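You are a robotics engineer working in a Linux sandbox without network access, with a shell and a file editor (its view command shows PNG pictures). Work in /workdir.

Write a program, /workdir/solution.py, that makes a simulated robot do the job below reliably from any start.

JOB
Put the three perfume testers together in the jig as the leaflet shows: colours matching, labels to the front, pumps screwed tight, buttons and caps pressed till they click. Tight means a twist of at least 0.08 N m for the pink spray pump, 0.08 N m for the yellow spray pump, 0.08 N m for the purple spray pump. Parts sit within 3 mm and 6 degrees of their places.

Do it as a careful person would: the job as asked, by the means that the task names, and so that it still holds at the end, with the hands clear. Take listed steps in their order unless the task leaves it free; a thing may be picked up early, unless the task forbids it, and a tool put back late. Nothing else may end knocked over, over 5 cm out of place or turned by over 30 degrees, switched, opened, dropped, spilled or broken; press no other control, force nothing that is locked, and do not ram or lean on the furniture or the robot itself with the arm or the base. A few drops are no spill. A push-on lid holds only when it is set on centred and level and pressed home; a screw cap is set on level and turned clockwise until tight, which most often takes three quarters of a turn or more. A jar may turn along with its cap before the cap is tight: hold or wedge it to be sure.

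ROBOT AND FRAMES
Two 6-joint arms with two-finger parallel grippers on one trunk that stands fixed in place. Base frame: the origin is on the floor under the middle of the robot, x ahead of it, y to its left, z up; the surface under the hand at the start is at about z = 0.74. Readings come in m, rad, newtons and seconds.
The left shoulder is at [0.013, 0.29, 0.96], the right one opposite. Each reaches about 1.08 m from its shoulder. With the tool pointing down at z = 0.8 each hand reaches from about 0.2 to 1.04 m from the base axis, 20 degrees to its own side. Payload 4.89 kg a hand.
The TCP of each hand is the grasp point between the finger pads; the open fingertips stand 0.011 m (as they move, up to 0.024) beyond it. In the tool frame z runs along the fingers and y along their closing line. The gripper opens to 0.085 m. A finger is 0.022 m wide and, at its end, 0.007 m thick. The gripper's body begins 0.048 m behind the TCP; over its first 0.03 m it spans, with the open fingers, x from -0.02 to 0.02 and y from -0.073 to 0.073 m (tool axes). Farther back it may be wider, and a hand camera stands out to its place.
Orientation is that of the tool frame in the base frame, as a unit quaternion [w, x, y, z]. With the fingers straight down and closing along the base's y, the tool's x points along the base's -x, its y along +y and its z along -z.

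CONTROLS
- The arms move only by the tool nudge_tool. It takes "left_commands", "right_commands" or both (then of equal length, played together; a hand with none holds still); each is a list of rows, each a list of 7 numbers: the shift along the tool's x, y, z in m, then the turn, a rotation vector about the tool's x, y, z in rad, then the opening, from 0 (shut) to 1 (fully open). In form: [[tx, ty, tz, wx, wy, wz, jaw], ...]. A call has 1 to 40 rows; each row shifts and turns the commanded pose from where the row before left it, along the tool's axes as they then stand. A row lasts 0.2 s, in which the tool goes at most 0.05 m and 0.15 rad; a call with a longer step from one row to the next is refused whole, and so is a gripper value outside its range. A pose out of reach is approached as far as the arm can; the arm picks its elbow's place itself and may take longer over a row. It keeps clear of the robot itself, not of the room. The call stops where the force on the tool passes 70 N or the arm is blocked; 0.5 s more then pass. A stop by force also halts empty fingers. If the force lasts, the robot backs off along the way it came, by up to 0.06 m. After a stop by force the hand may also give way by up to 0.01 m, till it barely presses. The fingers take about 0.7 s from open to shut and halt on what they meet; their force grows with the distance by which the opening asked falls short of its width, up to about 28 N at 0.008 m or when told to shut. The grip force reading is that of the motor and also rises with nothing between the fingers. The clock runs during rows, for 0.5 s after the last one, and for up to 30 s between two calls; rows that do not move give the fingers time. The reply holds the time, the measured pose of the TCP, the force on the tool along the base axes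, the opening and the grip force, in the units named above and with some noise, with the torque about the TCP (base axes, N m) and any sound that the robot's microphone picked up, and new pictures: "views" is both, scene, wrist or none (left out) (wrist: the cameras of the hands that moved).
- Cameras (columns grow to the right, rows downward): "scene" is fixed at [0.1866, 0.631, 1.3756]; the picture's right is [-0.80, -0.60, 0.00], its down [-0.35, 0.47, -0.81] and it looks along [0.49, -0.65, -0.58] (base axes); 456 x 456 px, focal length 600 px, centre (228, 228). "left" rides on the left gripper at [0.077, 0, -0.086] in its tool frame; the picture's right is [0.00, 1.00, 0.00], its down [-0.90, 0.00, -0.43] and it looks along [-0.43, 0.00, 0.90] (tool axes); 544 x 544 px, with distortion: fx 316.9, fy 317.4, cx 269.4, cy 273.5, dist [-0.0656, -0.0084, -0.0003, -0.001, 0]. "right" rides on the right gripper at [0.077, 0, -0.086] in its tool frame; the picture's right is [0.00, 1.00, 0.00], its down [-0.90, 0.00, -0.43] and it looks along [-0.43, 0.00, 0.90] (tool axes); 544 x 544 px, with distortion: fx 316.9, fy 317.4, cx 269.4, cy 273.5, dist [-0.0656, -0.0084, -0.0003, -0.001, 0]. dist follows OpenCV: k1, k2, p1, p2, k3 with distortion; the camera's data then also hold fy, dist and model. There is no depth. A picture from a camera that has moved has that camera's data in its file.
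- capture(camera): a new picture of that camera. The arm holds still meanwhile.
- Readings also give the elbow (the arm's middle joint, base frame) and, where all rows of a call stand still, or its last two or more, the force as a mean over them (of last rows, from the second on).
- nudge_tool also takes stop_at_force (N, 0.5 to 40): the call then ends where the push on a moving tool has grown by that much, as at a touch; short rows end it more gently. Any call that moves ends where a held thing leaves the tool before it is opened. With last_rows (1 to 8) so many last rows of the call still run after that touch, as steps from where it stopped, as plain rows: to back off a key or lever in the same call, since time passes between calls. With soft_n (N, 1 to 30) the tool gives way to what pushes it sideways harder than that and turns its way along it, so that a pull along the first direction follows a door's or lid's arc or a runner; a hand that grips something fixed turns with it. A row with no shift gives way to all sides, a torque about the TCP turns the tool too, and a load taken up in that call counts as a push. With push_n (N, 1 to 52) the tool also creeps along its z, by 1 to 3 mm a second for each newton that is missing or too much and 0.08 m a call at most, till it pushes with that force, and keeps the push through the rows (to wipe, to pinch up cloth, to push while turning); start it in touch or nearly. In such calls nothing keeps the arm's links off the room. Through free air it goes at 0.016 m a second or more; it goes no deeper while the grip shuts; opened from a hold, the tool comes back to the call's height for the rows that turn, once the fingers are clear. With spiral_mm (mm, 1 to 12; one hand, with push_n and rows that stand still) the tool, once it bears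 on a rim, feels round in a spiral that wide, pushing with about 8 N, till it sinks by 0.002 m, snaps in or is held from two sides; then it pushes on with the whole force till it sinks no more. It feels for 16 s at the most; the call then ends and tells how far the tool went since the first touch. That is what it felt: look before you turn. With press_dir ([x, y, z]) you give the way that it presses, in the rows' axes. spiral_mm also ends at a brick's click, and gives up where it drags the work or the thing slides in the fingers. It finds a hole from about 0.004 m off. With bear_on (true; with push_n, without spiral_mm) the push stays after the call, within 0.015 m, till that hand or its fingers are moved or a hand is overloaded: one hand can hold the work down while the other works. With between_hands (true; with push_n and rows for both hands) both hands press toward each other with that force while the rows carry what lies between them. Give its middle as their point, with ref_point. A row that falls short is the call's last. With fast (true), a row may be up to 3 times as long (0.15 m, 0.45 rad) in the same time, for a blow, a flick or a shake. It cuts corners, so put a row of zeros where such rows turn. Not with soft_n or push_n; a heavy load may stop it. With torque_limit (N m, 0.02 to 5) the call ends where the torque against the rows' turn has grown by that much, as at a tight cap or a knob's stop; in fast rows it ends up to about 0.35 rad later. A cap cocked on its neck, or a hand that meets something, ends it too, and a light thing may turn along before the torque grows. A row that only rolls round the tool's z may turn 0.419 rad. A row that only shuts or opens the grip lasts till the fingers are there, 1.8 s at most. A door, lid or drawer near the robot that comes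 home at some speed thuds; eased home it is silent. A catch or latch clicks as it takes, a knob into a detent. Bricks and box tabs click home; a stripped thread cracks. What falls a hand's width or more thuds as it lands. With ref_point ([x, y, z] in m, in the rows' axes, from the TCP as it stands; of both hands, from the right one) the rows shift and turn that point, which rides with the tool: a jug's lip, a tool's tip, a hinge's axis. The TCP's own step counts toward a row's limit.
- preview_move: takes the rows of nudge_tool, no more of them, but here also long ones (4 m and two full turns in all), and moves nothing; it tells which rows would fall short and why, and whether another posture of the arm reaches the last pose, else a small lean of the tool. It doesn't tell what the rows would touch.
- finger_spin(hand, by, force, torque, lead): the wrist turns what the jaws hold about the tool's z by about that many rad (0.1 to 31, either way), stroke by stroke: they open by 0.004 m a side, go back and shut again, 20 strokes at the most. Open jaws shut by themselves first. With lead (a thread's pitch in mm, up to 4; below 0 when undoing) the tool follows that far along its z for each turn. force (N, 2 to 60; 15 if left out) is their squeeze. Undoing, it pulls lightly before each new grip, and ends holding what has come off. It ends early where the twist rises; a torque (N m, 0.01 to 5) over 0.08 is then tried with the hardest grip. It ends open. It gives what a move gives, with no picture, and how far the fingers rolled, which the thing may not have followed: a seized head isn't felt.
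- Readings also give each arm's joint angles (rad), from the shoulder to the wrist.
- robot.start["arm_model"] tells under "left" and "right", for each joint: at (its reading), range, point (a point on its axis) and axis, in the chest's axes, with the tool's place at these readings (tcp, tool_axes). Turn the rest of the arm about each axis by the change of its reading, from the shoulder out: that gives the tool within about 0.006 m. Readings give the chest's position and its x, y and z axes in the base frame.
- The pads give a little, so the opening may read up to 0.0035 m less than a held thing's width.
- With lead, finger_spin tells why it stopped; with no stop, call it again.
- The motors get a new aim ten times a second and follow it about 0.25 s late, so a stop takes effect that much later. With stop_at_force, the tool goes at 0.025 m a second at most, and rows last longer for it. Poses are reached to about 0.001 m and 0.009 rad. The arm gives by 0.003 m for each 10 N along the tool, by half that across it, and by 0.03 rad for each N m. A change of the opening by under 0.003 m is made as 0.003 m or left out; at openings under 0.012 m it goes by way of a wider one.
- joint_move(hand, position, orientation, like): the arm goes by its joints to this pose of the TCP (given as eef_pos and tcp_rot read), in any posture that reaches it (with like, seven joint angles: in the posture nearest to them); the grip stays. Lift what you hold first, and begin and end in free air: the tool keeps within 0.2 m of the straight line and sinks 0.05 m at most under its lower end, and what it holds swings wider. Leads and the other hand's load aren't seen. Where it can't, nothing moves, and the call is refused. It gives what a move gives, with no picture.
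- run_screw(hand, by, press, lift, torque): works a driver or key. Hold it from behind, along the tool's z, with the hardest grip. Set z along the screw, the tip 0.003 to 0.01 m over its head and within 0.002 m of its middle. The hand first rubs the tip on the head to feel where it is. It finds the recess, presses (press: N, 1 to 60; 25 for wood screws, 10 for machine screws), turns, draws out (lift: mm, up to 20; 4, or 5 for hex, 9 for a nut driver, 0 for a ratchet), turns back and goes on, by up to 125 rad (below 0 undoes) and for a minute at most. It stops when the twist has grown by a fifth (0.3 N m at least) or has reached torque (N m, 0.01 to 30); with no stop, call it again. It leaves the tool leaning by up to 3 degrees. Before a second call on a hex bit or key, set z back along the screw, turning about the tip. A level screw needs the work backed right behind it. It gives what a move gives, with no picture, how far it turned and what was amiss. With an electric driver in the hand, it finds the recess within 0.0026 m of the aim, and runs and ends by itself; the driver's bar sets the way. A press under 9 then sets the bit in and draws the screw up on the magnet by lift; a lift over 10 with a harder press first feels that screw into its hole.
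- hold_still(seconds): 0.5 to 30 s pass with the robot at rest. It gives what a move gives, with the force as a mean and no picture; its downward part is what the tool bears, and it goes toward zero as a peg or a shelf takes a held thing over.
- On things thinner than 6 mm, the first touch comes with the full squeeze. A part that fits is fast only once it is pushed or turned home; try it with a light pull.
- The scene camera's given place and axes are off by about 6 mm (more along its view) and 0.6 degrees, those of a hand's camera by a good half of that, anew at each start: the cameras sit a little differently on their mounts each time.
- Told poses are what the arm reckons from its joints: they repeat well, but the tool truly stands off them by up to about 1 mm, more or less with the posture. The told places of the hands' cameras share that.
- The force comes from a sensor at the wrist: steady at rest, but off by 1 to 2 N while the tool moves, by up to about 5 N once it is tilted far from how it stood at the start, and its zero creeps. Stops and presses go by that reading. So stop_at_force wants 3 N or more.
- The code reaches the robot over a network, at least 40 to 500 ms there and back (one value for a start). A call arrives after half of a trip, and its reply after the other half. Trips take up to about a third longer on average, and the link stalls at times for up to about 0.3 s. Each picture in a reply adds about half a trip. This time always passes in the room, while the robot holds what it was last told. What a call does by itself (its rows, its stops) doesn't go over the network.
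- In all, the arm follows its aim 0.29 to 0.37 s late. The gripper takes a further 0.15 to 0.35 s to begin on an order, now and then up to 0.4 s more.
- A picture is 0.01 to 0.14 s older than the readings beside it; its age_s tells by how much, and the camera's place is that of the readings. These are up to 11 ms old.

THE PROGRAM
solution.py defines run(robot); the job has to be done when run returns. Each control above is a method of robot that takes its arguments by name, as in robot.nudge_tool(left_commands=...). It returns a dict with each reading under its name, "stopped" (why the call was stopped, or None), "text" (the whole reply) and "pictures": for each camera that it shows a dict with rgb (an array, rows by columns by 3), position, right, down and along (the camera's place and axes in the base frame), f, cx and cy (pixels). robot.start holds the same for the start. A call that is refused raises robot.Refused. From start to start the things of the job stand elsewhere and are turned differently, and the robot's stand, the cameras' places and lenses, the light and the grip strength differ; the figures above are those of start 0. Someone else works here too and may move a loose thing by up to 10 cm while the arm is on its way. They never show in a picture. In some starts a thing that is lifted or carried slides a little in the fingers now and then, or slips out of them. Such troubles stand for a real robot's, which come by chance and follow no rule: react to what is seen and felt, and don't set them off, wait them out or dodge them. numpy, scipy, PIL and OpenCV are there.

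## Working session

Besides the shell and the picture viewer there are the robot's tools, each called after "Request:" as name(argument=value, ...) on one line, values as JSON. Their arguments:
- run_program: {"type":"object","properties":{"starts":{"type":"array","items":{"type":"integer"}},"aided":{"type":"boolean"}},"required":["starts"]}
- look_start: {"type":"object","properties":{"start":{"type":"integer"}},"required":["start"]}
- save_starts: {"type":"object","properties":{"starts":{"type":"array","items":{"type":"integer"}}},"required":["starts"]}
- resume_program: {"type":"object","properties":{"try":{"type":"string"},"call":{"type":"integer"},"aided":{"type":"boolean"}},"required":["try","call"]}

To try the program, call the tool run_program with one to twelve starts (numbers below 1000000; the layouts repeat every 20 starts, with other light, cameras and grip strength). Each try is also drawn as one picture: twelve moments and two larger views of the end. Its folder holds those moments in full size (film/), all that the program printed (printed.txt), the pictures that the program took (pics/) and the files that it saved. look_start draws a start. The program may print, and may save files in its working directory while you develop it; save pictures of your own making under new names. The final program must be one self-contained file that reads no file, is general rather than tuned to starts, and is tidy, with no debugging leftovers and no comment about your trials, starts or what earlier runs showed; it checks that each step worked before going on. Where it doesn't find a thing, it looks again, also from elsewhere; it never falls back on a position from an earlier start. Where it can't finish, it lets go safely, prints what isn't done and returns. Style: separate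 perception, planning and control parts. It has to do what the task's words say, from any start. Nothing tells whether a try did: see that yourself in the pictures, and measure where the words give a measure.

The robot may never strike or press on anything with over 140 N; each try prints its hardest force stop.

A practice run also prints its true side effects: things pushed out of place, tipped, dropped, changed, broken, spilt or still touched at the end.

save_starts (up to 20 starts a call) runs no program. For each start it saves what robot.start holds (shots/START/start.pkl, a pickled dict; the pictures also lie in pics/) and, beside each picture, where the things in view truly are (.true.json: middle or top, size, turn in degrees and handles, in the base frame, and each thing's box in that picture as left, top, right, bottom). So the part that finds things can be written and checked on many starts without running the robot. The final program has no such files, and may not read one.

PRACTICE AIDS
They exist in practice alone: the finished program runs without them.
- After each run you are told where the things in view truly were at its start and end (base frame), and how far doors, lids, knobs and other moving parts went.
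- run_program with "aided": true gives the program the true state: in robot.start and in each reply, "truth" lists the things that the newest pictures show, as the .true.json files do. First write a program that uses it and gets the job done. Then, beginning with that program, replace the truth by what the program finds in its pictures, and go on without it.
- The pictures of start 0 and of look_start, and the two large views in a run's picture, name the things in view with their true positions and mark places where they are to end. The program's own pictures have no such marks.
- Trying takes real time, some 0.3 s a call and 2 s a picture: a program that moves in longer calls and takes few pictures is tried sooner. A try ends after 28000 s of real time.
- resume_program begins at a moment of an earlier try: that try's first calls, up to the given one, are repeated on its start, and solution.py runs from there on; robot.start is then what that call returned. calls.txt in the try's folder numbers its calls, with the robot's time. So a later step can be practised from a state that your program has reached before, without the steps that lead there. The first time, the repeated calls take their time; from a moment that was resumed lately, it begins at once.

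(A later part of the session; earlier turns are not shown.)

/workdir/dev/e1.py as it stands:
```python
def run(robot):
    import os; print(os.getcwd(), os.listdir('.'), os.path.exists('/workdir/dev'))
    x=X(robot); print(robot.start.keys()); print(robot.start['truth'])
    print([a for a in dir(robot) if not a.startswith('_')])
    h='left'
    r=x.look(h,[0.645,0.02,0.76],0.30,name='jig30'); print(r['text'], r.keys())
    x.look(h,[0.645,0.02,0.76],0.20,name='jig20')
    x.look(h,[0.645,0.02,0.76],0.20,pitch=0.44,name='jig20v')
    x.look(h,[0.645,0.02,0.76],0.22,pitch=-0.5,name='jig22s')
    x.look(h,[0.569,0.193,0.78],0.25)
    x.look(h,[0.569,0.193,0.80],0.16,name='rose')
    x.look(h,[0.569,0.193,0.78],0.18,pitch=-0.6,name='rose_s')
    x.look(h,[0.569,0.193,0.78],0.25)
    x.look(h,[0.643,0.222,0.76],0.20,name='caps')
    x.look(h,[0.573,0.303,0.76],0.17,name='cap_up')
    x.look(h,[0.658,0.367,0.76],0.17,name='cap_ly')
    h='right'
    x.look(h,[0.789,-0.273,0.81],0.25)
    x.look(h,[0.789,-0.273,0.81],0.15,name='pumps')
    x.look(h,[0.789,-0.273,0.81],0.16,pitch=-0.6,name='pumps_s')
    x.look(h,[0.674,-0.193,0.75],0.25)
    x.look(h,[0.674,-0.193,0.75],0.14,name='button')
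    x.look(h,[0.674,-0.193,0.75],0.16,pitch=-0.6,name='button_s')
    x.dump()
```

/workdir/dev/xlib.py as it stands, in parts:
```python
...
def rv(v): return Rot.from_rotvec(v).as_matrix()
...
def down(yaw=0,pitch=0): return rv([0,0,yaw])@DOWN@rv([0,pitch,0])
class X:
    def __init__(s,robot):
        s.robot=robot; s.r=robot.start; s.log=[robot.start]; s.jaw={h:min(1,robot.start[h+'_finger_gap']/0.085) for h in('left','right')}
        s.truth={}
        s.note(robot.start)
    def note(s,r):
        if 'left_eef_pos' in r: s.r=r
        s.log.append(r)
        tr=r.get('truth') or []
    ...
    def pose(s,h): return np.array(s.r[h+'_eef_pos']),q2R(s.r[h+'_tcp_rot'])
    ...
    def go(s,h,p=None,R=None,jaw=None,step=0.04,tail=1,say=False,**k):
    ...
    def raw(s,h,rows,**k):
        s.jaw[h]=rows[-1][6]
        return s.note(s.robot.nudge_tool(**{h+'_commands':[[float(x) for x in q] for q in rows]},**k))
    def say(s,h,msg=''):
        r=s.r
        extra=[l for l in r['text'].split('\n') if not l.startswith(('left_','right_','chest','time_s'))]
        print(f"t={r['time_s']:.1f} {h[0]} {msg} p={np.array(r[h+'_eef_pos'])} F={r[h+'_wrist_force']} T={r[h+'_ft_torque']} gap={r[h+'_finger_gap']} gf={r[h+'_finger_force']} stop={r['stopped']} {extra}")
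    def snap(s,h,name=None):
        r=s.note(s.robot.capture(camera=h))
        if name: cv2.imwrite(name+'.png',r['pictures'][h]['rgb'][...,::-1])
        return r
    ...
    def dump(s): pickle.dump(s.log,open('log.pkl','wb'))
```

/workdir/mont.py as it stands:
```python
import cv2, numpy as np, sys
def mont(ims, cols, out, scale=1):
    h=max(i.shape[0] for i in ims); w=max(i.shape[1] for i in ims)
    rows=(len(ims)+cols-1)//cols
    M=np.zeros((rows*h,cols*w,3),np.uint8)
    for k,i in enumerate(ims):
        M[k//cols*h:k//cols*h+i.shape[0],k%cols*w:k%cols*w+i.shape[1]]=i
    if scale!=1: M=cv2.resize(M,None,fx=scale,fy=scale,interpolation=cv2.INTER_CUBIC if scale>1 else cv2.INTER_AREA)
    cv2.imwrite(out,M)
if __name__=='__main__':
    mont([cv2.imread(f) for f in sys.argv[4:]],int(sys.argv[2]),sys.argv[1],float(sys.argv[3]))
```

Request:
run_program(starts=[0,20], aided=true)

```text
start 0: the program ran to its end; ended at 116 s after 96 calls; force stops 0; side effects: none; picture: runs/004_start0/film.png
truly, at the start (base frame, m): rose tester bottle middle [0.569, 0.193, 0.777], turned -105.0 degrees; mimosa tester bottle middle [0.794, 0.074, 0.777], turned -87.0 degrees; violet tester bottle middle [0.736, 0.217, 0.777], turned -156.0 degrees; pink spray pump middle [0.789, -0.273, 0.79], turned -82.0 degrees; spray button middle [0.538, -0.098, 0.747], turned -96.0 degrees; pink tester cap middle [0.573, 0.303, 0.76], turned -112.0 degrees; yellow spray pump middle [0.798, -0.331, 0.79], turned -82.0 degrees; spray button middle [0.674, -0.193, 0.747], turned -133.0 degrees; yellow tester cap middle [0.658, 0.367, 0.756], turned -44.0 degrees; purple spray pump middle [0.781, -0.216, 0.79], turned -82.0 degrees; spray button middle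 [0.513, -0.271, 0.747], turned -86.0 degrees; purple tester cap middle [0.643, 0.222, 0.756], turned -71.0 degrees; pump block middle [0.789, -0.273, 0.771], turned -82.0 degrees
truly, at the end (base frame, m): rose tester bottle middle [0.569, 0.193, 0.777], turned -105.0 degrees; mimosa tester bottle middle [0.794, 0.074, 0.777], turned -87.0 degrees; violet tester bottle middle [0.736, 0.217, 0.777], turned -156.0 degrees; pink spray pump middle [0.789, -0.273, 0.79], turned -82.0 degrees; spray button middle [0.538, -0.098, 0.747], turned -96.0 degrees; pink tester cap middle [0.573, 0.303, 0.76], turned -112.0 degrees; yellow spray pump middle [0.798, -0.331, 0.79], turned -82.0 degrees; spray button middle [0.674, -0.193, 0.747], turned -133.0 degrees; yellow tester cap middle [0.658, 0.367, 0.756], turned -44.0 degrees; purple spray pump middle [0.781, -0.216, 0.79], turned -82.0 degrees; spray button middle [0.513, -0.271, 0.747], turned -86.0 degrees; purple tester cap middle [0.643, 0.222, 0.756], turned -71.0 degrees; pump block middle [0.789, -0.273, 0.771], turned -82.0 degrees
0.0026] p=[0.645  0.0117 0.8804] F=[-1.0, -0.8, 1.1] T=[0.09, -0.14, 0.02] gap=0.0853 gf=0.2 stop=None ["right joints allow a turn about the tool's z of: [3.665, -2.269]"]
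t=74.4 r go err [ 0.  -0.2  0.3] [0.002 0.    0.   ] p=[0.645  0.0118 0.8803] F=[-0.4, -0.6, 0.1] T=[0.08, -0.03, 0.01] gap=0.0853 gf=0.1 stop=None ["right joints allow a turn about the tool's z of: [2.618, -3.491]"]
t=76.8 r go err [ 0.  -0.2 -0.8] [0.     0.     0.0007] p=[0.645  0.0118 0.8792] F=[-1.0, -0.7, 0.0] T=[0.07, -0.12, 0.03] gap=0.0853 gf=0.2 stop=None ["right joints allow a turn about the tool's z of: [1.745, -4.189]"]
t=79.2 r go err [0.2 0.  0. ] [ 0.      0.     -0.0019] p=[0.6452 0.012  0.88  ] F=[-0.3, -0.9, 0.0] T=[0.12, -0.04, 0.01] gap=0.0853 gf=0.0 stop=None ["right joints allow a turn about the tool's z of: [0.873, -5.061]"]
t=81.5 r go err [0.2 0.  0. ] [0.     0.     0.0052] p=[0.6452 0.012  0.88  ] F=[-0.1, -0.8, 0.6] T=[0.1, 0.01, 0.02] gap=0.0853 gf=0.0 stop=None ["right joints allow a turn about the tool's z of: [0.175, -5.76]"]
t=84.2 r go err [0.2 0.1 0. ] [ 0.0005 -0.0028 -0.0038] p=[0.6452 0.0121 0.88  ] F=[-0.5, -1.0, -0.1] T=[0.11, -0.07, 0.01] gap=0.0853 gf=0.0 stop=None ["right joints allow a turn about the tool's z of: [1.396, -4.712]"]
t=101.0 r go err [-0.1  0.   0. ] [0.    0.    0.002] p=[0.6451 0.0125 0.9503] F=[-1.1, -0.4, -0.1] T=[0.03, -0.16, 0.04] gap=0.059 gf=0.1 stop=None ["right joints allow a turn about the tool's z of: [2.618, -3.491]"]
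t=103.3 r go err [0. 0. 0.] [0. 0. 0.] p=[0.6451 0.0125 0.9503] F=[-1.2, -0.2, -0.3] T=[0.01, -0.17, 0.04] gap=0.0421 gf=0.1 stop=None ["right joints allow a turn about the tool's z of: [2.618, -3.491]"]
t=105.7 r go err [0. 0. 0.] [0. 0. 0.] p=[0.6451 0.0125 0.9503] F=[-1.2, -0.3, 0.0] T=[0.02, -0.15, 0.04] gap=0.0338 gf=0.1 stop=None ["right joints allow a turn about the tool's z of: [2.618, -3.491]"]
t=108.1 r go err [0. 0. 0.] [0. 0. 0.] p=[0.6451 0.0125 0.9503] F=[-1.0, -0.3, -0.4] T=[0.02, -0.14, 0.04] gap=0.0252 gf=0.0 stop=None ["right joints allow a turn about the tool's z of: [2.618, -3.491]"]
t=110.5 r go err [0. 0. 0.] [0. 0. 0.] p=[0.6451 0.0125 0.9503] F=[-1.1, -0.5, -0.2] T=[0.06, -0.14, 0.03] gap=0.0151 gf=0.1 stop=None ["right joints allow a turn about the tool's z of: [2.618, -3.491]"]
t=113.0 r go err [0. 0. 0.] [0. 0. 0.] p=[0.6451 0.0125 0.9503] F=[-1.1, -0.1, -0.4] T=[-0.01, -0.16, 0.03] gap=0.0 gf=21.7 stop=None ["right joints allow a turn about the tool's z of: [2.618, -3.491]"]

start 20: the program ran to its end; ended at 133 s after 96 calls; force stops 0; side effects: none; picture: runs/004_start20/film.png
truly, at the start (base frame, m): rose tester bottle middle [0.569, 0.193, 0.777], turned -105.0 degrees; mimosa tester bottle middle [0.794, 0.074, 0.777], turned -87.0 degrees; violet tester bottle middle [0.736, 0.217, 0.777], turned -156.0 degrees; pink spray pump middle [0.789, -0.273, 0.79], turned -82.0 degrees; spray button middle [0.538, -0.098, 0.747], turned -96.0 degrees; pink tester cap middle [0.573, 0.303, 0.76], turned -112.0 degrees; yellow spray pump middle [0.798, -0.331, 0.79], turned -82.0 degrees; spray button middle [0.674, -0.193, 0.747], turned -133.0 degrees; yellow tester cap middle [0.658, 0.367, 0.756],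 turned -44.0 degrees; purple spray pump middle [0.781, -0.216, 0.79], turned -82.0 degrees; spray button middle [0.513, -0.271, 0.747], turned -86.0 degrees; purple tester cap middle [0.643, 0.222, 0.756], turned -71.0 degrees; pump block middle [0.789, -0.273, 0.771], turned -82.0 degrees
truly, at the end (base frame, m): rose tester bottle middle [0.569, 0.193, 0.777], turned -105.0 degrees; mimosa tester bottle middle [0.794, 0.074, 0.777], turned -87.0 degrees; violet tester bottle middle [0.736, 0.217, 0.777], turned -156.0 degrees; pink spray pump middle [0.789, -0.273, 0.79], turned -82.0 degrees; spray button middle [0.538, -0.098, 0.747], turned -96.0 degrees; pink tester cap middle [0.573, 0.303, 0.76], turned -112.0 degrees; yellow spray pump middle [0.798, -0.331, 0.79], turned -82.0 degrees; spray button middle [0.674, -0.193, 0.747], turned -133.0 degrees; yellow tester cap middle [0.658, 0.367, 0.756], turned -44.0 degrees; purple spray pump middle [0.781, -0.216, 0.79], turned -82.0 degrees; spray button middle [0.513, -0.271, 0.747], turned -86.0 degrees; purple tester cap middle [0.643, 0.222, 0.756], turned -71.0 degrees; pump block middle [0.789, -0.273, 0.771], turned -82.0 degrees
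01   0.0054] p=[0.6449 0.0117 0.8804] F=[0.0, 0.3, 0.4] T=[-0.03, 0.0, -0.01] gap=0.0851 gf=0.1 stop=None ["right joints allow a turn about the tool's z of: [3.665, -2.269]"]
t=85.9 r go err [-0.4 -0.6  0.1] [ 0.002 -0.006 -0.002] p=[0.6446 0.0114 0.8801] F=[-0.1, 0.2, 0.5] T=[0.01, -0.01, -0.02] gap=0.0851 gf=0.0 stop=None ["right joints allow a turn about the tool's z of: [2.618, -3.491]"]
t=88.6 r go err [ 0.2 -0.2  0.3] [0.006  0.004  0.0007] p=[0.6452 0.0118 0.8803] F=[0.2, 0.0, 0.4] T=[0.02, 0.02, 0.0] gap=0.0851 gf=0.1 stop=None ["right joints allow a turn about the tool's z of: [1.745, -4.189]"]
t=91.3 r go err [ 0.6  0.  -0.2] [-0.0057 -0.0056 -0.0005] p=[0.6456 0.012  0.8798] F=[0.0, 0.2, 0.1] T=[-0.02, 0.01, 0.0] gap=0.0851 gf=0.0 stop=None ["right joints allow a turn about the tool's z of: [0.873, -5.061]"]
t=94.0 r go err [ 0.3  0.3 -0.1] [-0.0016  0.0036 -0.0037] p=[0.6453 0.0123 0.8799] F=[-0.2, 0.2, 0.2] T=[-0.01, -0.04, -0.02] gap=0.0851 gf=0.1 stop=None ["right joints allow a turn about the tool's z of: [0.175, -5.76]"]
t=97.1 r go err [-0.6 -0.3 -0.4] [0.0028 0.0005 0.0035] p=[0.6444 0.0117 0.8796] F=[-0.1, 0.4, 0.2] T=[-0.05, -0.01, 0.0] gap=0.0851 gf=0.1 stop=None ["right joints allow a turn about the tool's z of: [1.396, -4.712]"]
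t=116.5 r go err [ 0.1 -0.1 -0.1] [0. 0. 0.] p=[0.645  0.0118 0.9504] F=[0.0, 0.1, -0.2] T=[0.02, 0.01, -0.01] gap=0.0592 gf=0.0 stop=None ["right joints allow a turn about the tool's z of: [2.618, -3.491]"]
t=119.2 r go err [ 0.9 -0.4 -0.2] [0. 0. 0.] p=[0.6459 0.0114 0.9502] F=[-0.2, 0.1, 0.5] T=[0.04, -0.01, -0.03] gap=0.0425 gf=0.1 stop=None ["right joints allow a turn about the tool's z of: [2.618, -3.491]"]
t=121.9 r go err [0. 0. 0.] [0. 0. 0.] p=[0.6459 0.0114 0.9502] F=[-0.2, 0.1, 0.1] T=[0.02, -0.02, -0.03] gap=0.0344 gf=0.1 stop=None ["right joints allow a turn about the tool's z of: [2.618, -3.491]"]
t=124.6 r go err [0. 0. 0.] [0. 0. 0.] p=[0.6459 0.0114 0.9502] F=[-0.1, 0.1, 0.2] T=[0.03, -0.01, -0.02] gap=0.0252 gf=0.1 stop=None ["right joints allow a turn about the tool's z of: [2.618, -3.491]"]
t=127.3 r go err [0. 0. 0.] [0. 0. 0.] p=[0.6459 0.0114 0.9502] F=[-0.4, 0.0, 0.3] T=[0.05, -0.04, -0.03] gap=0.0152 gf=0.1 stop=None ["right joints allow a turn about the tool's z of: [2.618, -3.491]"]
t=130.0 r go err [0. 0. 0.] [0. 0. 0.] p=[0.6459 0.0114 0.9502] F=[-0.1, 0.2, 0.3] T=[0.01, -0.02, -0.02] gap=0.0 gf=28.7 stop=None ["right joints allow a turn about the tool's z of: [2.618, -3.491]"]
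```

```bash
ls /workdir/runs
```

```text
002_start19
003_start0
004_start0
004_start20
```

```bash
cd /workdir; grep " l go" runs/004_start20/printed.txt | cut -c1-110; ls runs/004_start20/pics/*left.png | tr '\n' ' ' | sed 's#runs/004_start20/pics/##g'; python3 mont.py v/a.png 4 0.85 $(ls runs/004_start20/pics/*left.png | sed -n '3p;4p;5p;6p;13p;14p;19p;20p;21p;22p;23p;24p')
```

```text
t=6.8 l go err [0.5 0.2 0.3] [ 0.0005 -0.0063  0.0037] p=[0.6455 0.0122 0.8803] F=[-0.4, -0.8, 0.3] T=[0.12, -
t=9.5 l go err [-0.7 -0.6 -0.2] [ 0.      0.     -0.0009] p=[0.6443 0.0114 0.8798] F=[-0.6, -0.8, 0.0] T=[0.12
t=12.2 l go err [-0.2  0.5 -0.2] [0.0008 0.0018 0.0011] p=[0.6448 0.0125 0.8798] F=[0.1, -0.2, 0.1] T=[0.03, 0
t=15.3 l go err [ 0.3  0.  -0.1] [-0.0005 -0.0028  0.001 ] p=[0.6453 0.012  0.8799] F=[-0.3, -0.3, -0.3] T=[0.
t=18.6 l go err [ 0.2 -0.4 -0.1] [-0.004  0.     0.002] p=[0.6452 0.0116 0.8799] F=[0.1, -0.8, 1.0] T=[0.11, 0
t=21.3 l go err [ 0.2 -0.3 -0.2] [-0.0018  0.0008 -0.0037] p=[0.6452 0.0117 0.8798] F=[0.0, -0.2, -0.3] T=[0.0
t=24.0 l go err [-0.5  0.6  0.1] [0.0014 0.0014 0.0037] p=[0.6445 0.0126 0.8801] F=[-0.4, -0.7, -0.2] T=[0.11,
t=26.7 l go err [ 0.2  0.2 -0.4] [-0.0008  0.0018 -0.0029] p=[0.6452 0.0122 0.8796] F=[0.2, 0.4, 0.0] T=[-0.05
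t=29.8 l go err [ 0.   0.1 -0.5] [-0.0017  0.0011  0.0018] p=[0.645  0.0121 0.8795] F=[0.0, -0.6, 0.0] T=[0.1,
t=49.3 l go err [0.  0.2 0. ] [ 0.002 -0.     0.   ] p=[0.6453 0.0112 0.9499] F=[-0.7, -0.9, 0.2] T=[0.13, -0.
t=52.0 l go err [ 0.   0.  -0.1] [0. 0. 0.] p=[0.6453 0.0112 0.9498] F=[-0.6, -1.3, 0.1] T=[0.19, -0.09, 0.02]
t=54.7 l go err [0.  0.  0.1] [0. 0. 0.] p=[0.6453 0.0112 0.9499] F=[-0.8, -1.4, -0.1] T=[0.19, -0.12, 0.03] g
t=57.6 l go err [0. 0. 0.] [0. 0. 0.] p=[0.6453 0.0112 0.9499] F=[-0.6, -1.2, 0.6] T=[0.16, -0.1, 0.02] gap=0.
t=60.5 l go err [0. 0. 0.] [0. 0. 0.] p=[0.6453 0.0112 0.9499] F=[-0.6, -1.2, 0.1] T=[0.17, -0.11, 0.02] gap=0
t=63.2 l go err [0. 0. 0.] [0. 0. 0.] p=[0.6453 0.0112 0.9499] F=[-0.7, -1.2, 0.2] T=[0.19, -0.1, 0.02] gap=0.
000_left.png 002_left.png 004_left.png 007_left.png 009_left.png 012_left.png 014_left.png 017_left.png 019_left.png 022_left.png 024_left.png 027_left.png 029_left.png 032_left.png 034_left.png 036_left.png 039_left.png 041_left.png 045_left.png 048_left.png 050_left.png 053_left.png 055_left.png 058_left.png 
```

View /workdir/v/a.png

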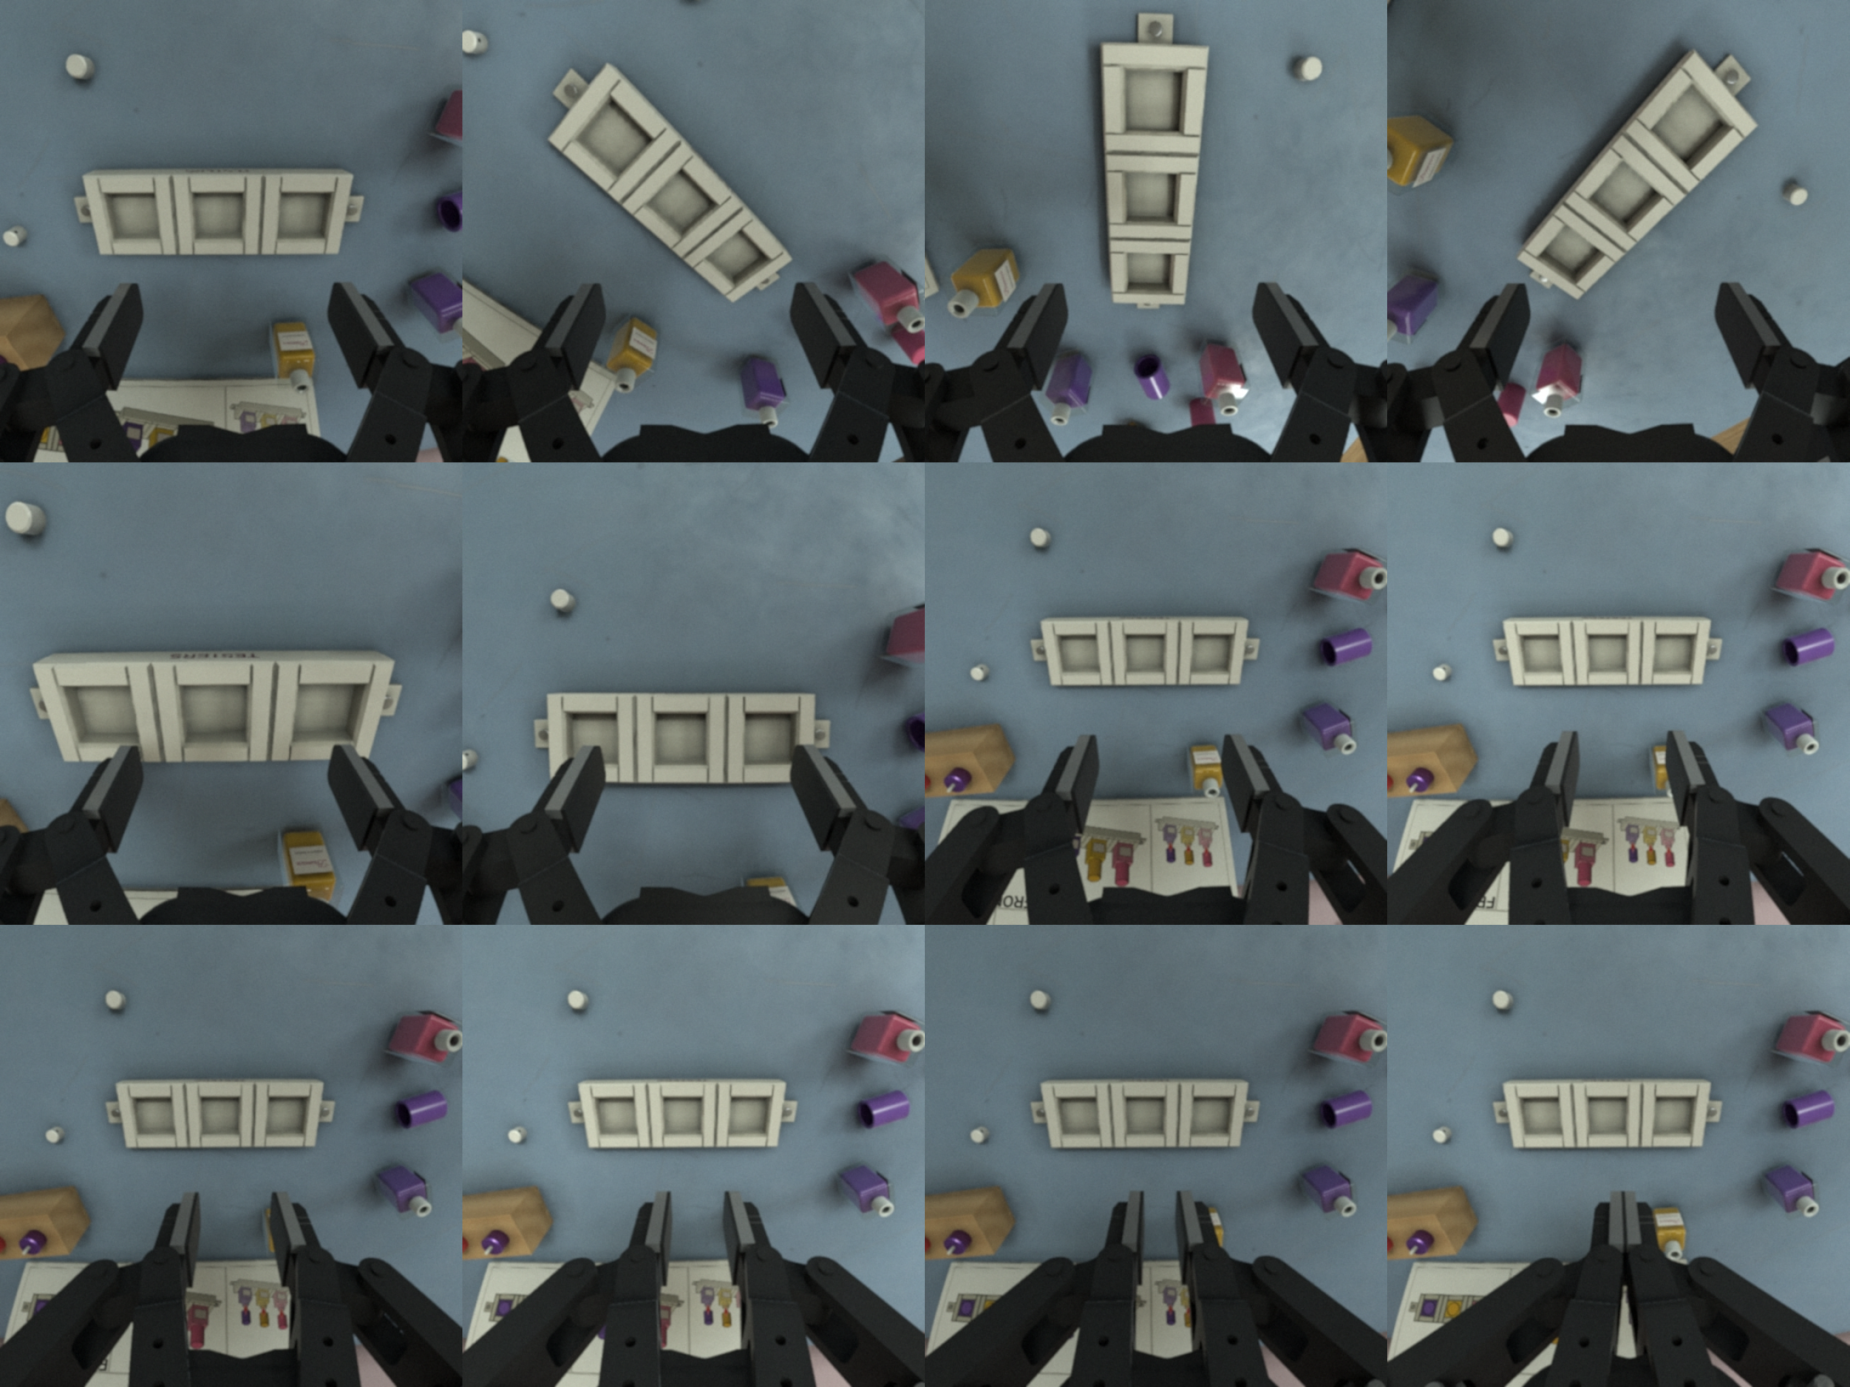

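```bash
cd /workdir; cat > dev/vlib.py <<'E'
import numpy as np, cv2, pickle
from scipy.spatial.transform import Rotation as Rot
from scipy.optimize import least_squares
from xlib import *
class View:
    def __init__(s,pic,corr=None):
        s.pic=pic; s.rgb=pic['rgb'].astype(np.float32)
        A=np.array([pic['right'],pic['down'],pic['along']]).T
        u,_,vt=np.linalg.svd(A); s.R0=u@vt; s.c0=np.array(pic['position'],float)
        s.f=np.array([pic['f'],pic.get('fy',pic['f'])]); s.pp=np.array([pic['cx'],pic['cy']]); s.k=np.array(pic.get('dist',np.zeros(5)))
        s.set(np.zeros(6) if corr is None else corr)
    def set(s,corr): s.R=s.R0@rv(corr[3:6]); s.c=s.c0+s.R0@corr[:3]; return s
    def proj(s,P):
        q=(np.asarray(P)-s.c)@s.R; x=q[...,0]/q[...,2]; y=q[...,1]/q[...,2]; r2=x*x+y*y; k1,k2,p1,p2,k3=s.k
        g=1+k1*r2+k2*r2*r2
        return np.stack([x*g+2*p1*x*y+p2*(r2+2*x*x),y*g+p1*(r2+2*y*y)+2*p2*x*y],-1)*s.f+s.pp
    def ray(s,uv):
        K=np.array([[s.f[0],0,s.pp[0]],[0,s.f[1],s.pp[1]],[0,0,1]])
        n=cv2.undistortPointsIter(np.array(uv,float).reshape(-1,1,2),K,s.k,None,None,(3,20,1e-6))[:,0]
        return np.c_[n,np.ones(len(n))]@s.R.T
    def onz(s,uv,z):
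        d=s.ray(uv); return s.c+d*((z-s.c[2])/d[:,2:3])
    def sample(s,uv,img=None):
        uv=np.asarray(uv,np.float32); return cv2.remap(s.rgb if img is None else img,uv[...,0],uv[...,1],cv2.INTER_CUBIC,borderMode=cv2.BORDER_CONSTANT)
def views(run,h):
    L=pickle.load(open(f'/workdir/runs/{run}/log.pkl','rb')); out=[]
    for r in L[1:]:
        if 'left_eef_pos' in r: last=r
        if h in r['pictures']:
            v=View(r['pictures'][h]); v.r=last; out.append(v)
    return out
def frame(x,y,z,yaw): return rv([0,0,yaw]),np.array([x,y,z])
E
cat > dev/jigfit.py <<'E'
import sys; sys.path.insert(0,'/workdir/dev')
from vlib import *
def edges(d,cam):
    # returns local points, outward dirs
    D,L,H=d; P=[];N=[];T=[]
    for n,t,a,b in (([1,0,0],[0,1,0],D,L),([-1,0,0],[0,1,0],D,L),([0,1,0],[1,0,0],L,D),([0,-1,0],[1,0,0],L,D)):
        n=np.array(n,float);t=np.array(t,float)
        s=np.linspace(-.92,.92,40 if b==L else 24)
        if b==D: s=s[abs(s)>0.45]
        k=(cam@n-a)/(cam[2]-H)
        if k>-0.02: continue
        for q in s: P.append([*(n+t*q)[:2],1]);N.append(n);T.append(t)
    return np.array(P),np.array(N),np.array(T)
def measure(v,P,N,T,reach):
    p=v.proj(P); t=v.proj(P+1e-3*T)-p; t/=np.linalg.norm(t,axis=1)[:,None]; n=np.c_[t[:,1],-t[:,0]]
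    n*=np.sign(((v.proj(P+1e-3*N)-p)*n).sum(1))[:,None]
    s=np.arange(-reach-3,reach+3.01,0.5)
    pr=np.mean([v.sample(p[:,None]+n[:,None]*s[None,:,None]+o*t[:,None]) for o in(-1.5,0,1.5)],0)
    f=pr[...,0]*1.5-pr[...,2]*0.7
    g=f[:,:-4]-f[:,4:]; sg=s[2:-2]
    i=np.clip(g.argmax(1),1,g.shape[1]-2); a=np.arange(len(i))
    off=sg[i]+0.5*0.5*(g[a,i-1]-g[a,i+1])/(g[a,i-1]-2*g[a,i]+g[a,i+1]-1e-9)
    ok=(g[a,i]>15)&(pr.max(2).min(1)>60)&(abs(off)<reach)
    return ok,p+n*off[:,None],n
def run(V,free_d=True,d0=(0.033,0.101,0.024),say=True):
    x=np.r_[0.645,0.02,0,np.zeros(6),d0]
    for reach in (14,8,4,2,2):
        M=[]
        for v in V:
            v.set(x[3:9]); R,t=frame(x[0],x[1],0.74,x[2]); P,N,T=edges(x[9:],R.T@(v.c-t))
            if len(P)==0: continue
            ok,q,n=measure(v,(P*x[9:])@R.T+t,N@R.T,T@R.T,reach); M.append((v,P[ok],q[ok],n[ok]))
        def res(x,sep=False):
            R,t=frame(x[0],x[1],0.74,x[2]); r=[((v.set(x[3:9]).proj((P*x[9:])@R.T+t)-q)*n).sum(1) for v,P,q,n in M]
            if sep: return r
            return np.concatenate(r+[(x[9:]-d0)*(1 if free_d else 1e6)])
        x=least_squares(res,x,loss='soft_l1',f_scale=reach/5,x_scale=0.01).x
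    if say: print(x[:3]*1000,x[3:9]*1000,x[9:]*1000,'\n  ',np.array([np.median(abs(r)) for r in res(x,True)]).round(2))
    return x
if __name__=='__main__':
  for run_ in('004_start0','004_start20'):
    for h in('left','right'):
        V=views(run_,h)[1:18]; x=run(V); run(V[1:11],False,x[9:])
        pickle.dump(x,open(f'/workdir/v/cal_{run_}_{h}.pkl','wb'))
E
python3 dev/jigfit.py
```

```text
[649.3044   8.0333  -0.2137] [ 4.9119 -0.1916  3.4879  0.4464 -4.7004  0.1679] [34.4156 98.7351 22.2322] 
   [0.08 0.06 0.32 0.33 0.43 0.24 0.08 0.14 0.09 0.44 0.38 0.51 0.3  0.22 0.29 0.17 0.26]
[650.714   8.72  329.971] [ -20.7231    0.771     2.3034   -5.7709  139.1206 -297.6376] [34.4156 98.7351 22.2322] 
   [0.07 0.2  0.71 0.33 0.31 0.18 0.45 0.19 0.16 0.66]
[649.6971  12.7475  -0.4529] [ 1.5601 -1.2824 -0.7561  0.8521  0.5948  9.3591] [ 34.288  103.4823  23.3111] 
   [0.06 0.14 0.16 0.49 0.51 0.27 0.08 0.2  0.17 0.37 0.11 0.12 0.14 0.15 0.18 0.09 0.12]
[649.0339  14.4266 326.3579] [ -23.9147    2.8049    1.1932    4.8087  143.0233 -285.2878] [ 34.288  103.4823  23.3111] 
   [0.23 0.21 0.26 0.46 0.24 0.12 0.17 0.23 0.25 0.18]
[650.1483   7.7124   1.3179] [-3.1151 -1.2734  0.3008 -1.1311  3.7546 -0.0868] [34.5708 97.3756 22.5518] 
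   [0.13 0.09 0.18 0.22 0.36 0.67 0.29 0.28 0.09 0.23 0.64 0.66 0.36 0.1  0.18 0.15 0.22]
[ 649.3275    7.121  -163.1668] [  9.0512   0.285    0.3005   3.2463 -65.0498 149.1518] [34.5708 97.3756 22.5518] 
   [0.15 0.29 0.12 0.27 0.44 0.07 0.17 0.17 0.18 0.54]
[649.2558  13.0986  -1.1497] [ 0.1738 -0.4294 -3.0334 -5.7879 -3.4892  3.0145] [ 34.0016 102.9662  24.5172] 
   [0.12 0.13 0.09 0.35 0.21 0.53 0.16 0.1  0.22 0.59 0.1  0.19 0.09 0.08 0.15 0.09 0.11]
[649.3467  13.2571 -63.7275] [  4.4291   0.4419  -2.3661  -2.9718 -28.2552  59.9919] [ 34.0016 102.9662  24.5172] 
   [0.1  0.12 0.19 0.22 0.44 0.26 0.23 0.23 0.44 0.29]
```

```bash
cd /workdir; sed -i 's/f=pr\[...,0\]\*1.5-pr\[...,2\]\*0.7/f=(pr[...,0]*1.5-pr[...,2]*0.7) if reach<5 else 600*(pr[...,0]-pr[...,2])\/(pr.sum(2)+30)/; s/x=np.r_\[0.645,0.02,0/x=np.r_[0.649,0.012,0/; s/; run(V\[1:11\],False,x\[9:\])//' dev/jigfit.py; python3 dev/jigfit.py; cat > /tmp/t.py <<'E'
import sys; sys.path.insert(0,'/workdir/dev'); sys.path.insert(0,'/workdir')
from vlib import *
from mont import mont
ims=[]
for run,h,ks in (('004_start0','left',(2,4,12)),('004_start0','right',(2,8,12))):
    x=pickle.load(open(f'v/cal_{run}_{h}.pkl','rb')); V=views(run,h); R,t=frame(x[0],x[1],0.74,x[2])
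    Y,X=np.meshgrid(np.arange(-125,125,.25),np.arange(-45,45,.25))
    P=np.stack([X/1000,Y/1000,np.full_like(X,x[11])],-1)@R.T+t
    for k in ks:
        v=V[k].set(x[3:9]); im=np.clip(v.sample(v.proj(P)),0,255).astype(np.uint8)[...,::-1].copy()
        for y in range(-120,121,10): cv2.line(im,((y+125)*4,0),((y+125)*4,12 if y%50 else 25),(0,0,255))
        for y in range(-40,41,10): cv2.line(im,(0,(y+45)*4),(15,(y+45)*4),(0,0,255))
        ims.append(im)
mont(ims,2,'v/a.png')
E
python3 /tmp/t.py
```

```text
[649.4325   0.1471  -0.1307] [ 4.7773  0.1005  3.3075  0.1344 -4.4253 -0.1932] [ 34.6347 104.161   22.3479] 
   [0.08 0.08 0.25 0.1  0.37 0.1  0.09 0.16 0.1  0.16 0.28 0.61 0.28 0.21 0.2  0.15 0.21]
[649.8331   4.1853  -0.3447] [ 1.2526 -1.0718 -0.9649 -0.0413  1.8132  9.1745] [ 34.6125 100.0651  23.2928] 
   [0.11 0.12 0.11 0.17 0.23 0.19 0.06 0.09 0.14 0.12 0.23 0.26 0.13 0.1  0.08 0.18 0.11]
[650.1959   0.9693   0.5998] [-3.0025 -0.9697  0.2509 -0.511   2.9636  0.4534] [ 34.6472 104.0559  22.6522] 
   [0.08 0.08 0.17 0.17 0.39 0.44 0.3  0.34 0.12 0.19 0.45 0.55 0.23 0.11 0.14 0.11 0.28]
[649.4284   0.6067  -2.3167] [-0.1301 -0.2047 -3.5135 -6.4699 -2.4446  4.1412] [ 34.4309 104.0497  24.3252] 
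   [0.07 0.23 0.2  0.16 0.12 0.25 0.1  0.23 0.18 0.28 0.36 0.16 0.31 0.15 0.19 0.16 0.32]
```

View /workdir/v/a.png

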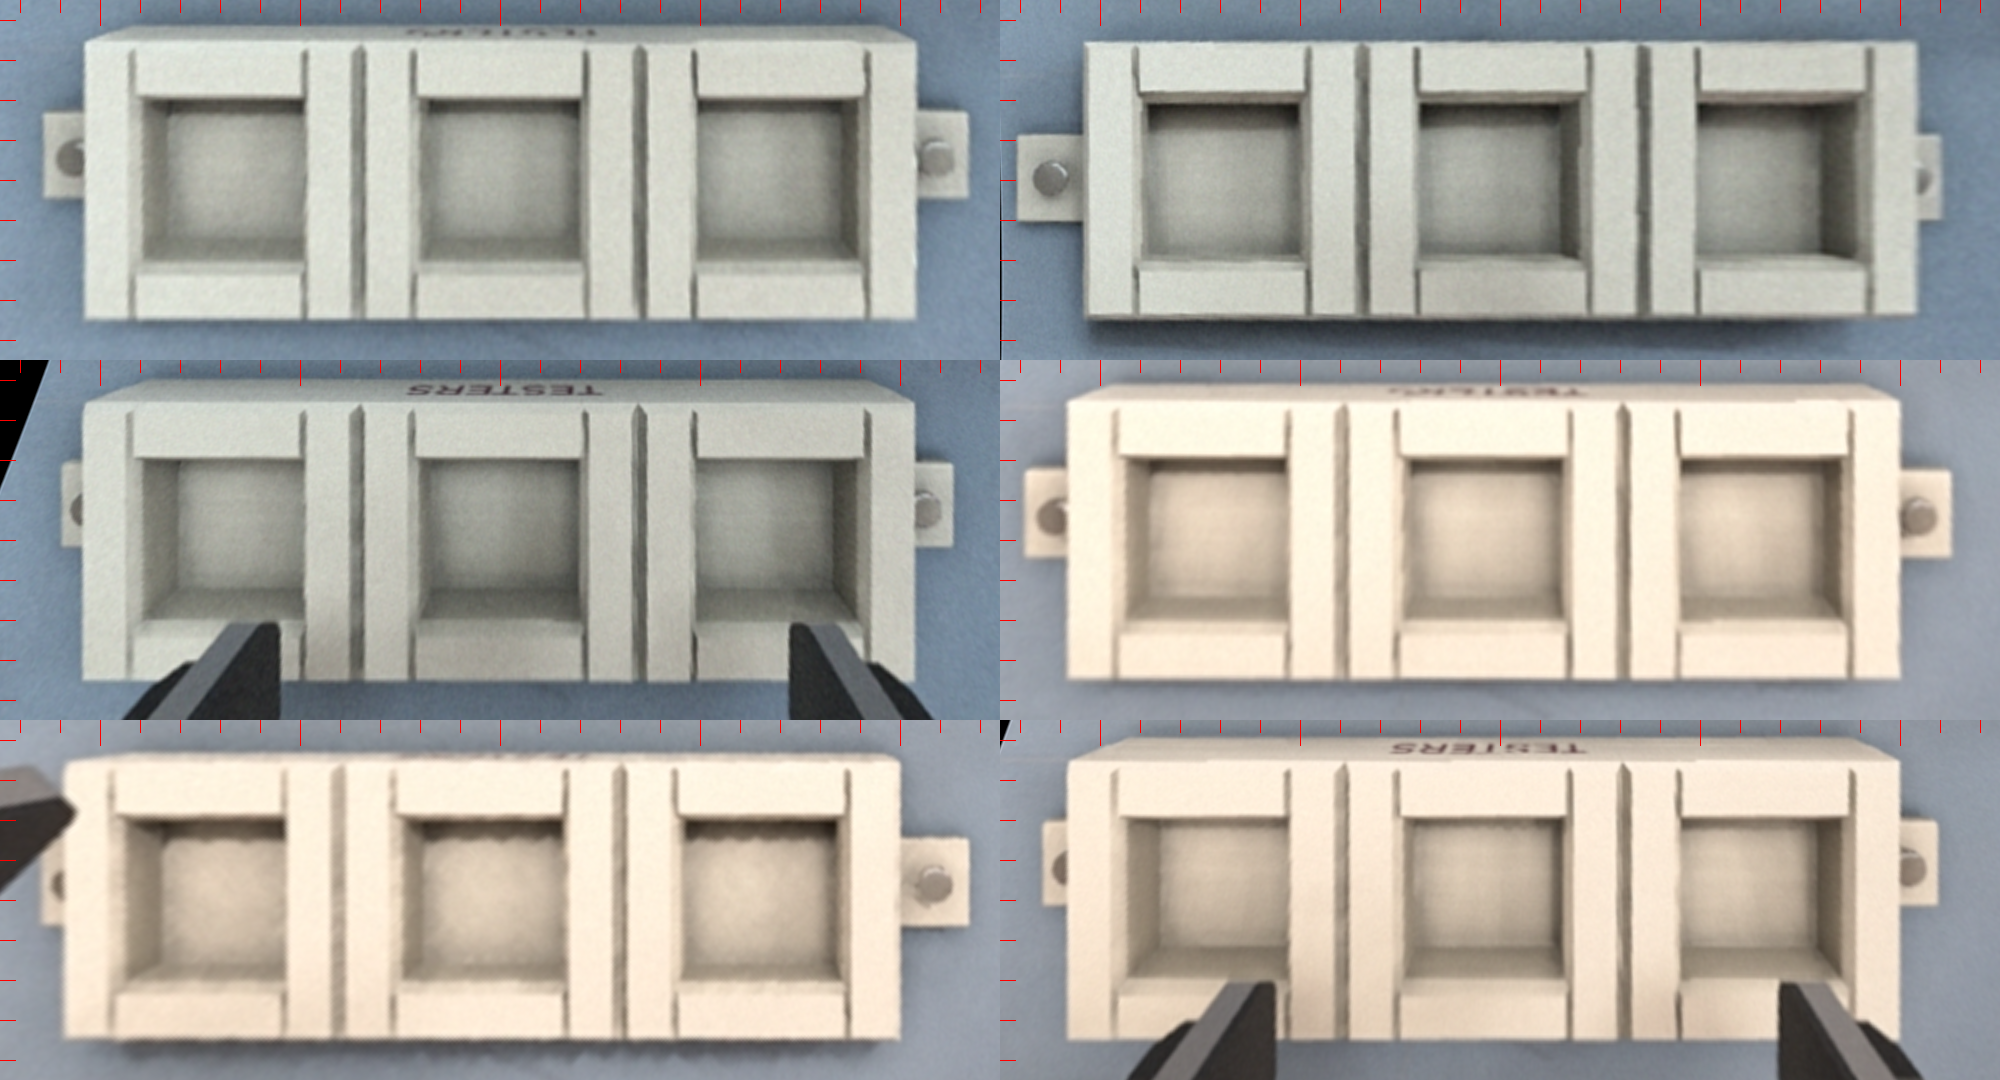

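```bash
cd /workdir; python3 - <<'E'
s=open('dev/xlib.py').read()
s=s.replace("if not l.startswith(('left_','right_','chest','time_s'))]","if not l.startswith(('left_','right_','chest','time_s','left joints','right joints'))]")
s=s.replace("        print(f\"t=","        out(f\"t=")
s=s.replace("class X:","def out(*a):\n    with open('out.txt','a') as f: print(*a,file=f)\nclass X:")
s+='''    def tr(s,key):
        for t in (s.log[-1].get('truth') or []):
            if key in t['name']: out('   truth',t['name'],t['centre'],t['yaw'],t['tilt'],t['foot_top_z'])
    def fine(s,h,p,R,n=3):
        for i in range(n):
            s.go(h,p,R); e=np.linalg.norm(s.pose(h)[0]-p)
            if e<0.0003: break
        s.say(h,f'fine {i+1} {e*1000:.2f}')
    def grip(s,h,j):
        s.raw(h,[[0]*6+[j]]); s.say(h,'grip')
'''
open('dev/xlib.py','w').write(s)
E
cat > dev/e3.py <<'E'
def run(robot):
    x=X(robot); h='left'
    J=np.array([0.6497,0.0005])
    p=np.array([0.6,0.2,0.92])
    for i in range(6): x.go(h,p,down(0),say=True)
    for d in (0.3,0.3,0.3,0.5,0.5,-0.5,-0.3,1,1,-1,0.1,0.1,0.1):
        p0=x.pose(h)[0]; x.raw(h,[[0,d/1000,0,0,0,0,1],[0]*6+[1]]); out(d,(x.pose(h)[0]-p0)*1000,x.r['left_tcp_rot'])
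    for name,k in (('rose',1),('mimosa',0),('violet',-1)):
        t=x.truth[name+' tester bottle']; c=t['centre'][:2]; R=down(np.radians(t['yaw']+90))
        x.go(h,c+[0.92],R,jaw=0.8)
        x.go(h,c+[0.85],R); x.snap(h,name+'_above')
        x.fine(h,c+[0.792],R); x.snap(h,name+'_pre')
        x.grip(h,0); x.snap(h,name+'_grip'); x.tr(name)
        x.go(h,c+[0.89],R,say=True); x.snap(h,name+'_lift'); x.tr(name)
        q=[J[0],J[1]+0.07*k]
        x.go(h,q+[0.89],down(0))
        x.fine(h,q+[0.825],down(0)); x.snap(h,name+'_over'); x.tr(name)
        x.go(h,q+[0.785],down(0),stop_at_force=5,say=True); x.snap(h,name+'_in'); x.tr(name)
        x.grip(h,0.6); x.go(h,q+[0.86],down(0)); x.snap(h,name+'_done'); x.tr(name)
        x.go(h,q+[0.92],down(0))
    x.go(h,[0.55,0.3,0.98],down(0),jaw=1)
    x.dump()
E
cat dev/xlib.py dev/e3.py > solution.py
```

```text
(no output)
```

Request:
run_program(starts=[0], aided=true)

```text
start 0: the program ran to its end; ended at 91 s after 86 calls; force stops 0; side effects: none; picture: runs/005_start0/film.png
truly, at the start (base frame, m): rose tester bottle middle [0.569, 0.193, 0.777], turned -105.0 degrees; mimosa tester bottle middle [0.794, 0.074, 0.777], turned -87.0 degrees; violet tester bottle middle [0.736, 0.217, 0.777], turned -156.0 degrees; pink spray pump middle [0.789, -0.273, 0.79], turned -82.0 degrees; spray button middle [0.538, -0.098, 0.747], turned -96.0 degrees; pink tester cap middle [0.573, 0.303, 0.76], turned -112.0 degrees; yellow spray pump middle [0.798, -0.331, 0.79], turned -82.0 degrees; spray button middle [0.674, -0.193, 0.747], turned -133.0 degrees; yellow tester cap middle [0.658, 0.367, 0.756], turned -44.0 degrees; purple spray pump middle [0.781, -0.216, 0.79], turned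 -82.0 degrees; spray button middle [0.513, -0.271, 0.747], turned -86.0 degrees; purple tester cap middle [0.643, 0.222, 0.756], turned -71.0 degrees; pump block middle [0.789, -0.273, 0.771], turned -82.0 degrees
truly, at the end (base frame, m): rose tester bottle middle [0.65, 0.07, 0.785], turned -90.0 degrees; mimosa tester bottle middle [0.65, 0.0, 0.785], turned -90.0 degrees; violet tester bottle middle [0.799, 0.293, 0.777], turned -151.0 degrees; pink spray pump middle [0.789, -0.273, 0.79], turned -82.0 degrees; spray button middle [0.538, -0.098, 0.747], turned -96.0 degrees; pink tester cap middle [0.573, 0.303, 0.76], turned -112.0 degrees; yellow spray pump middle [0.798, -0.331, 0.79], turned -82.0 degrees; spray button middle [0.674, -0.193, 0.747], turned -133.0 degrees; yellow tester cap middle [0.658, 0.367, 0.756], turned -44.0 degrees; purple spray pump middle [0.781, -0.216, 0.79], turned -82.0 degrees; spray button middle [0.513, -0.271, 0.747], turned -86.0 degrees; purple tester cap middle [0.643, 0.222, 0.756], turned -71.0 degrees; pump block middle [0.789, -0.273, 0.771], turned -82.0 degrees
```

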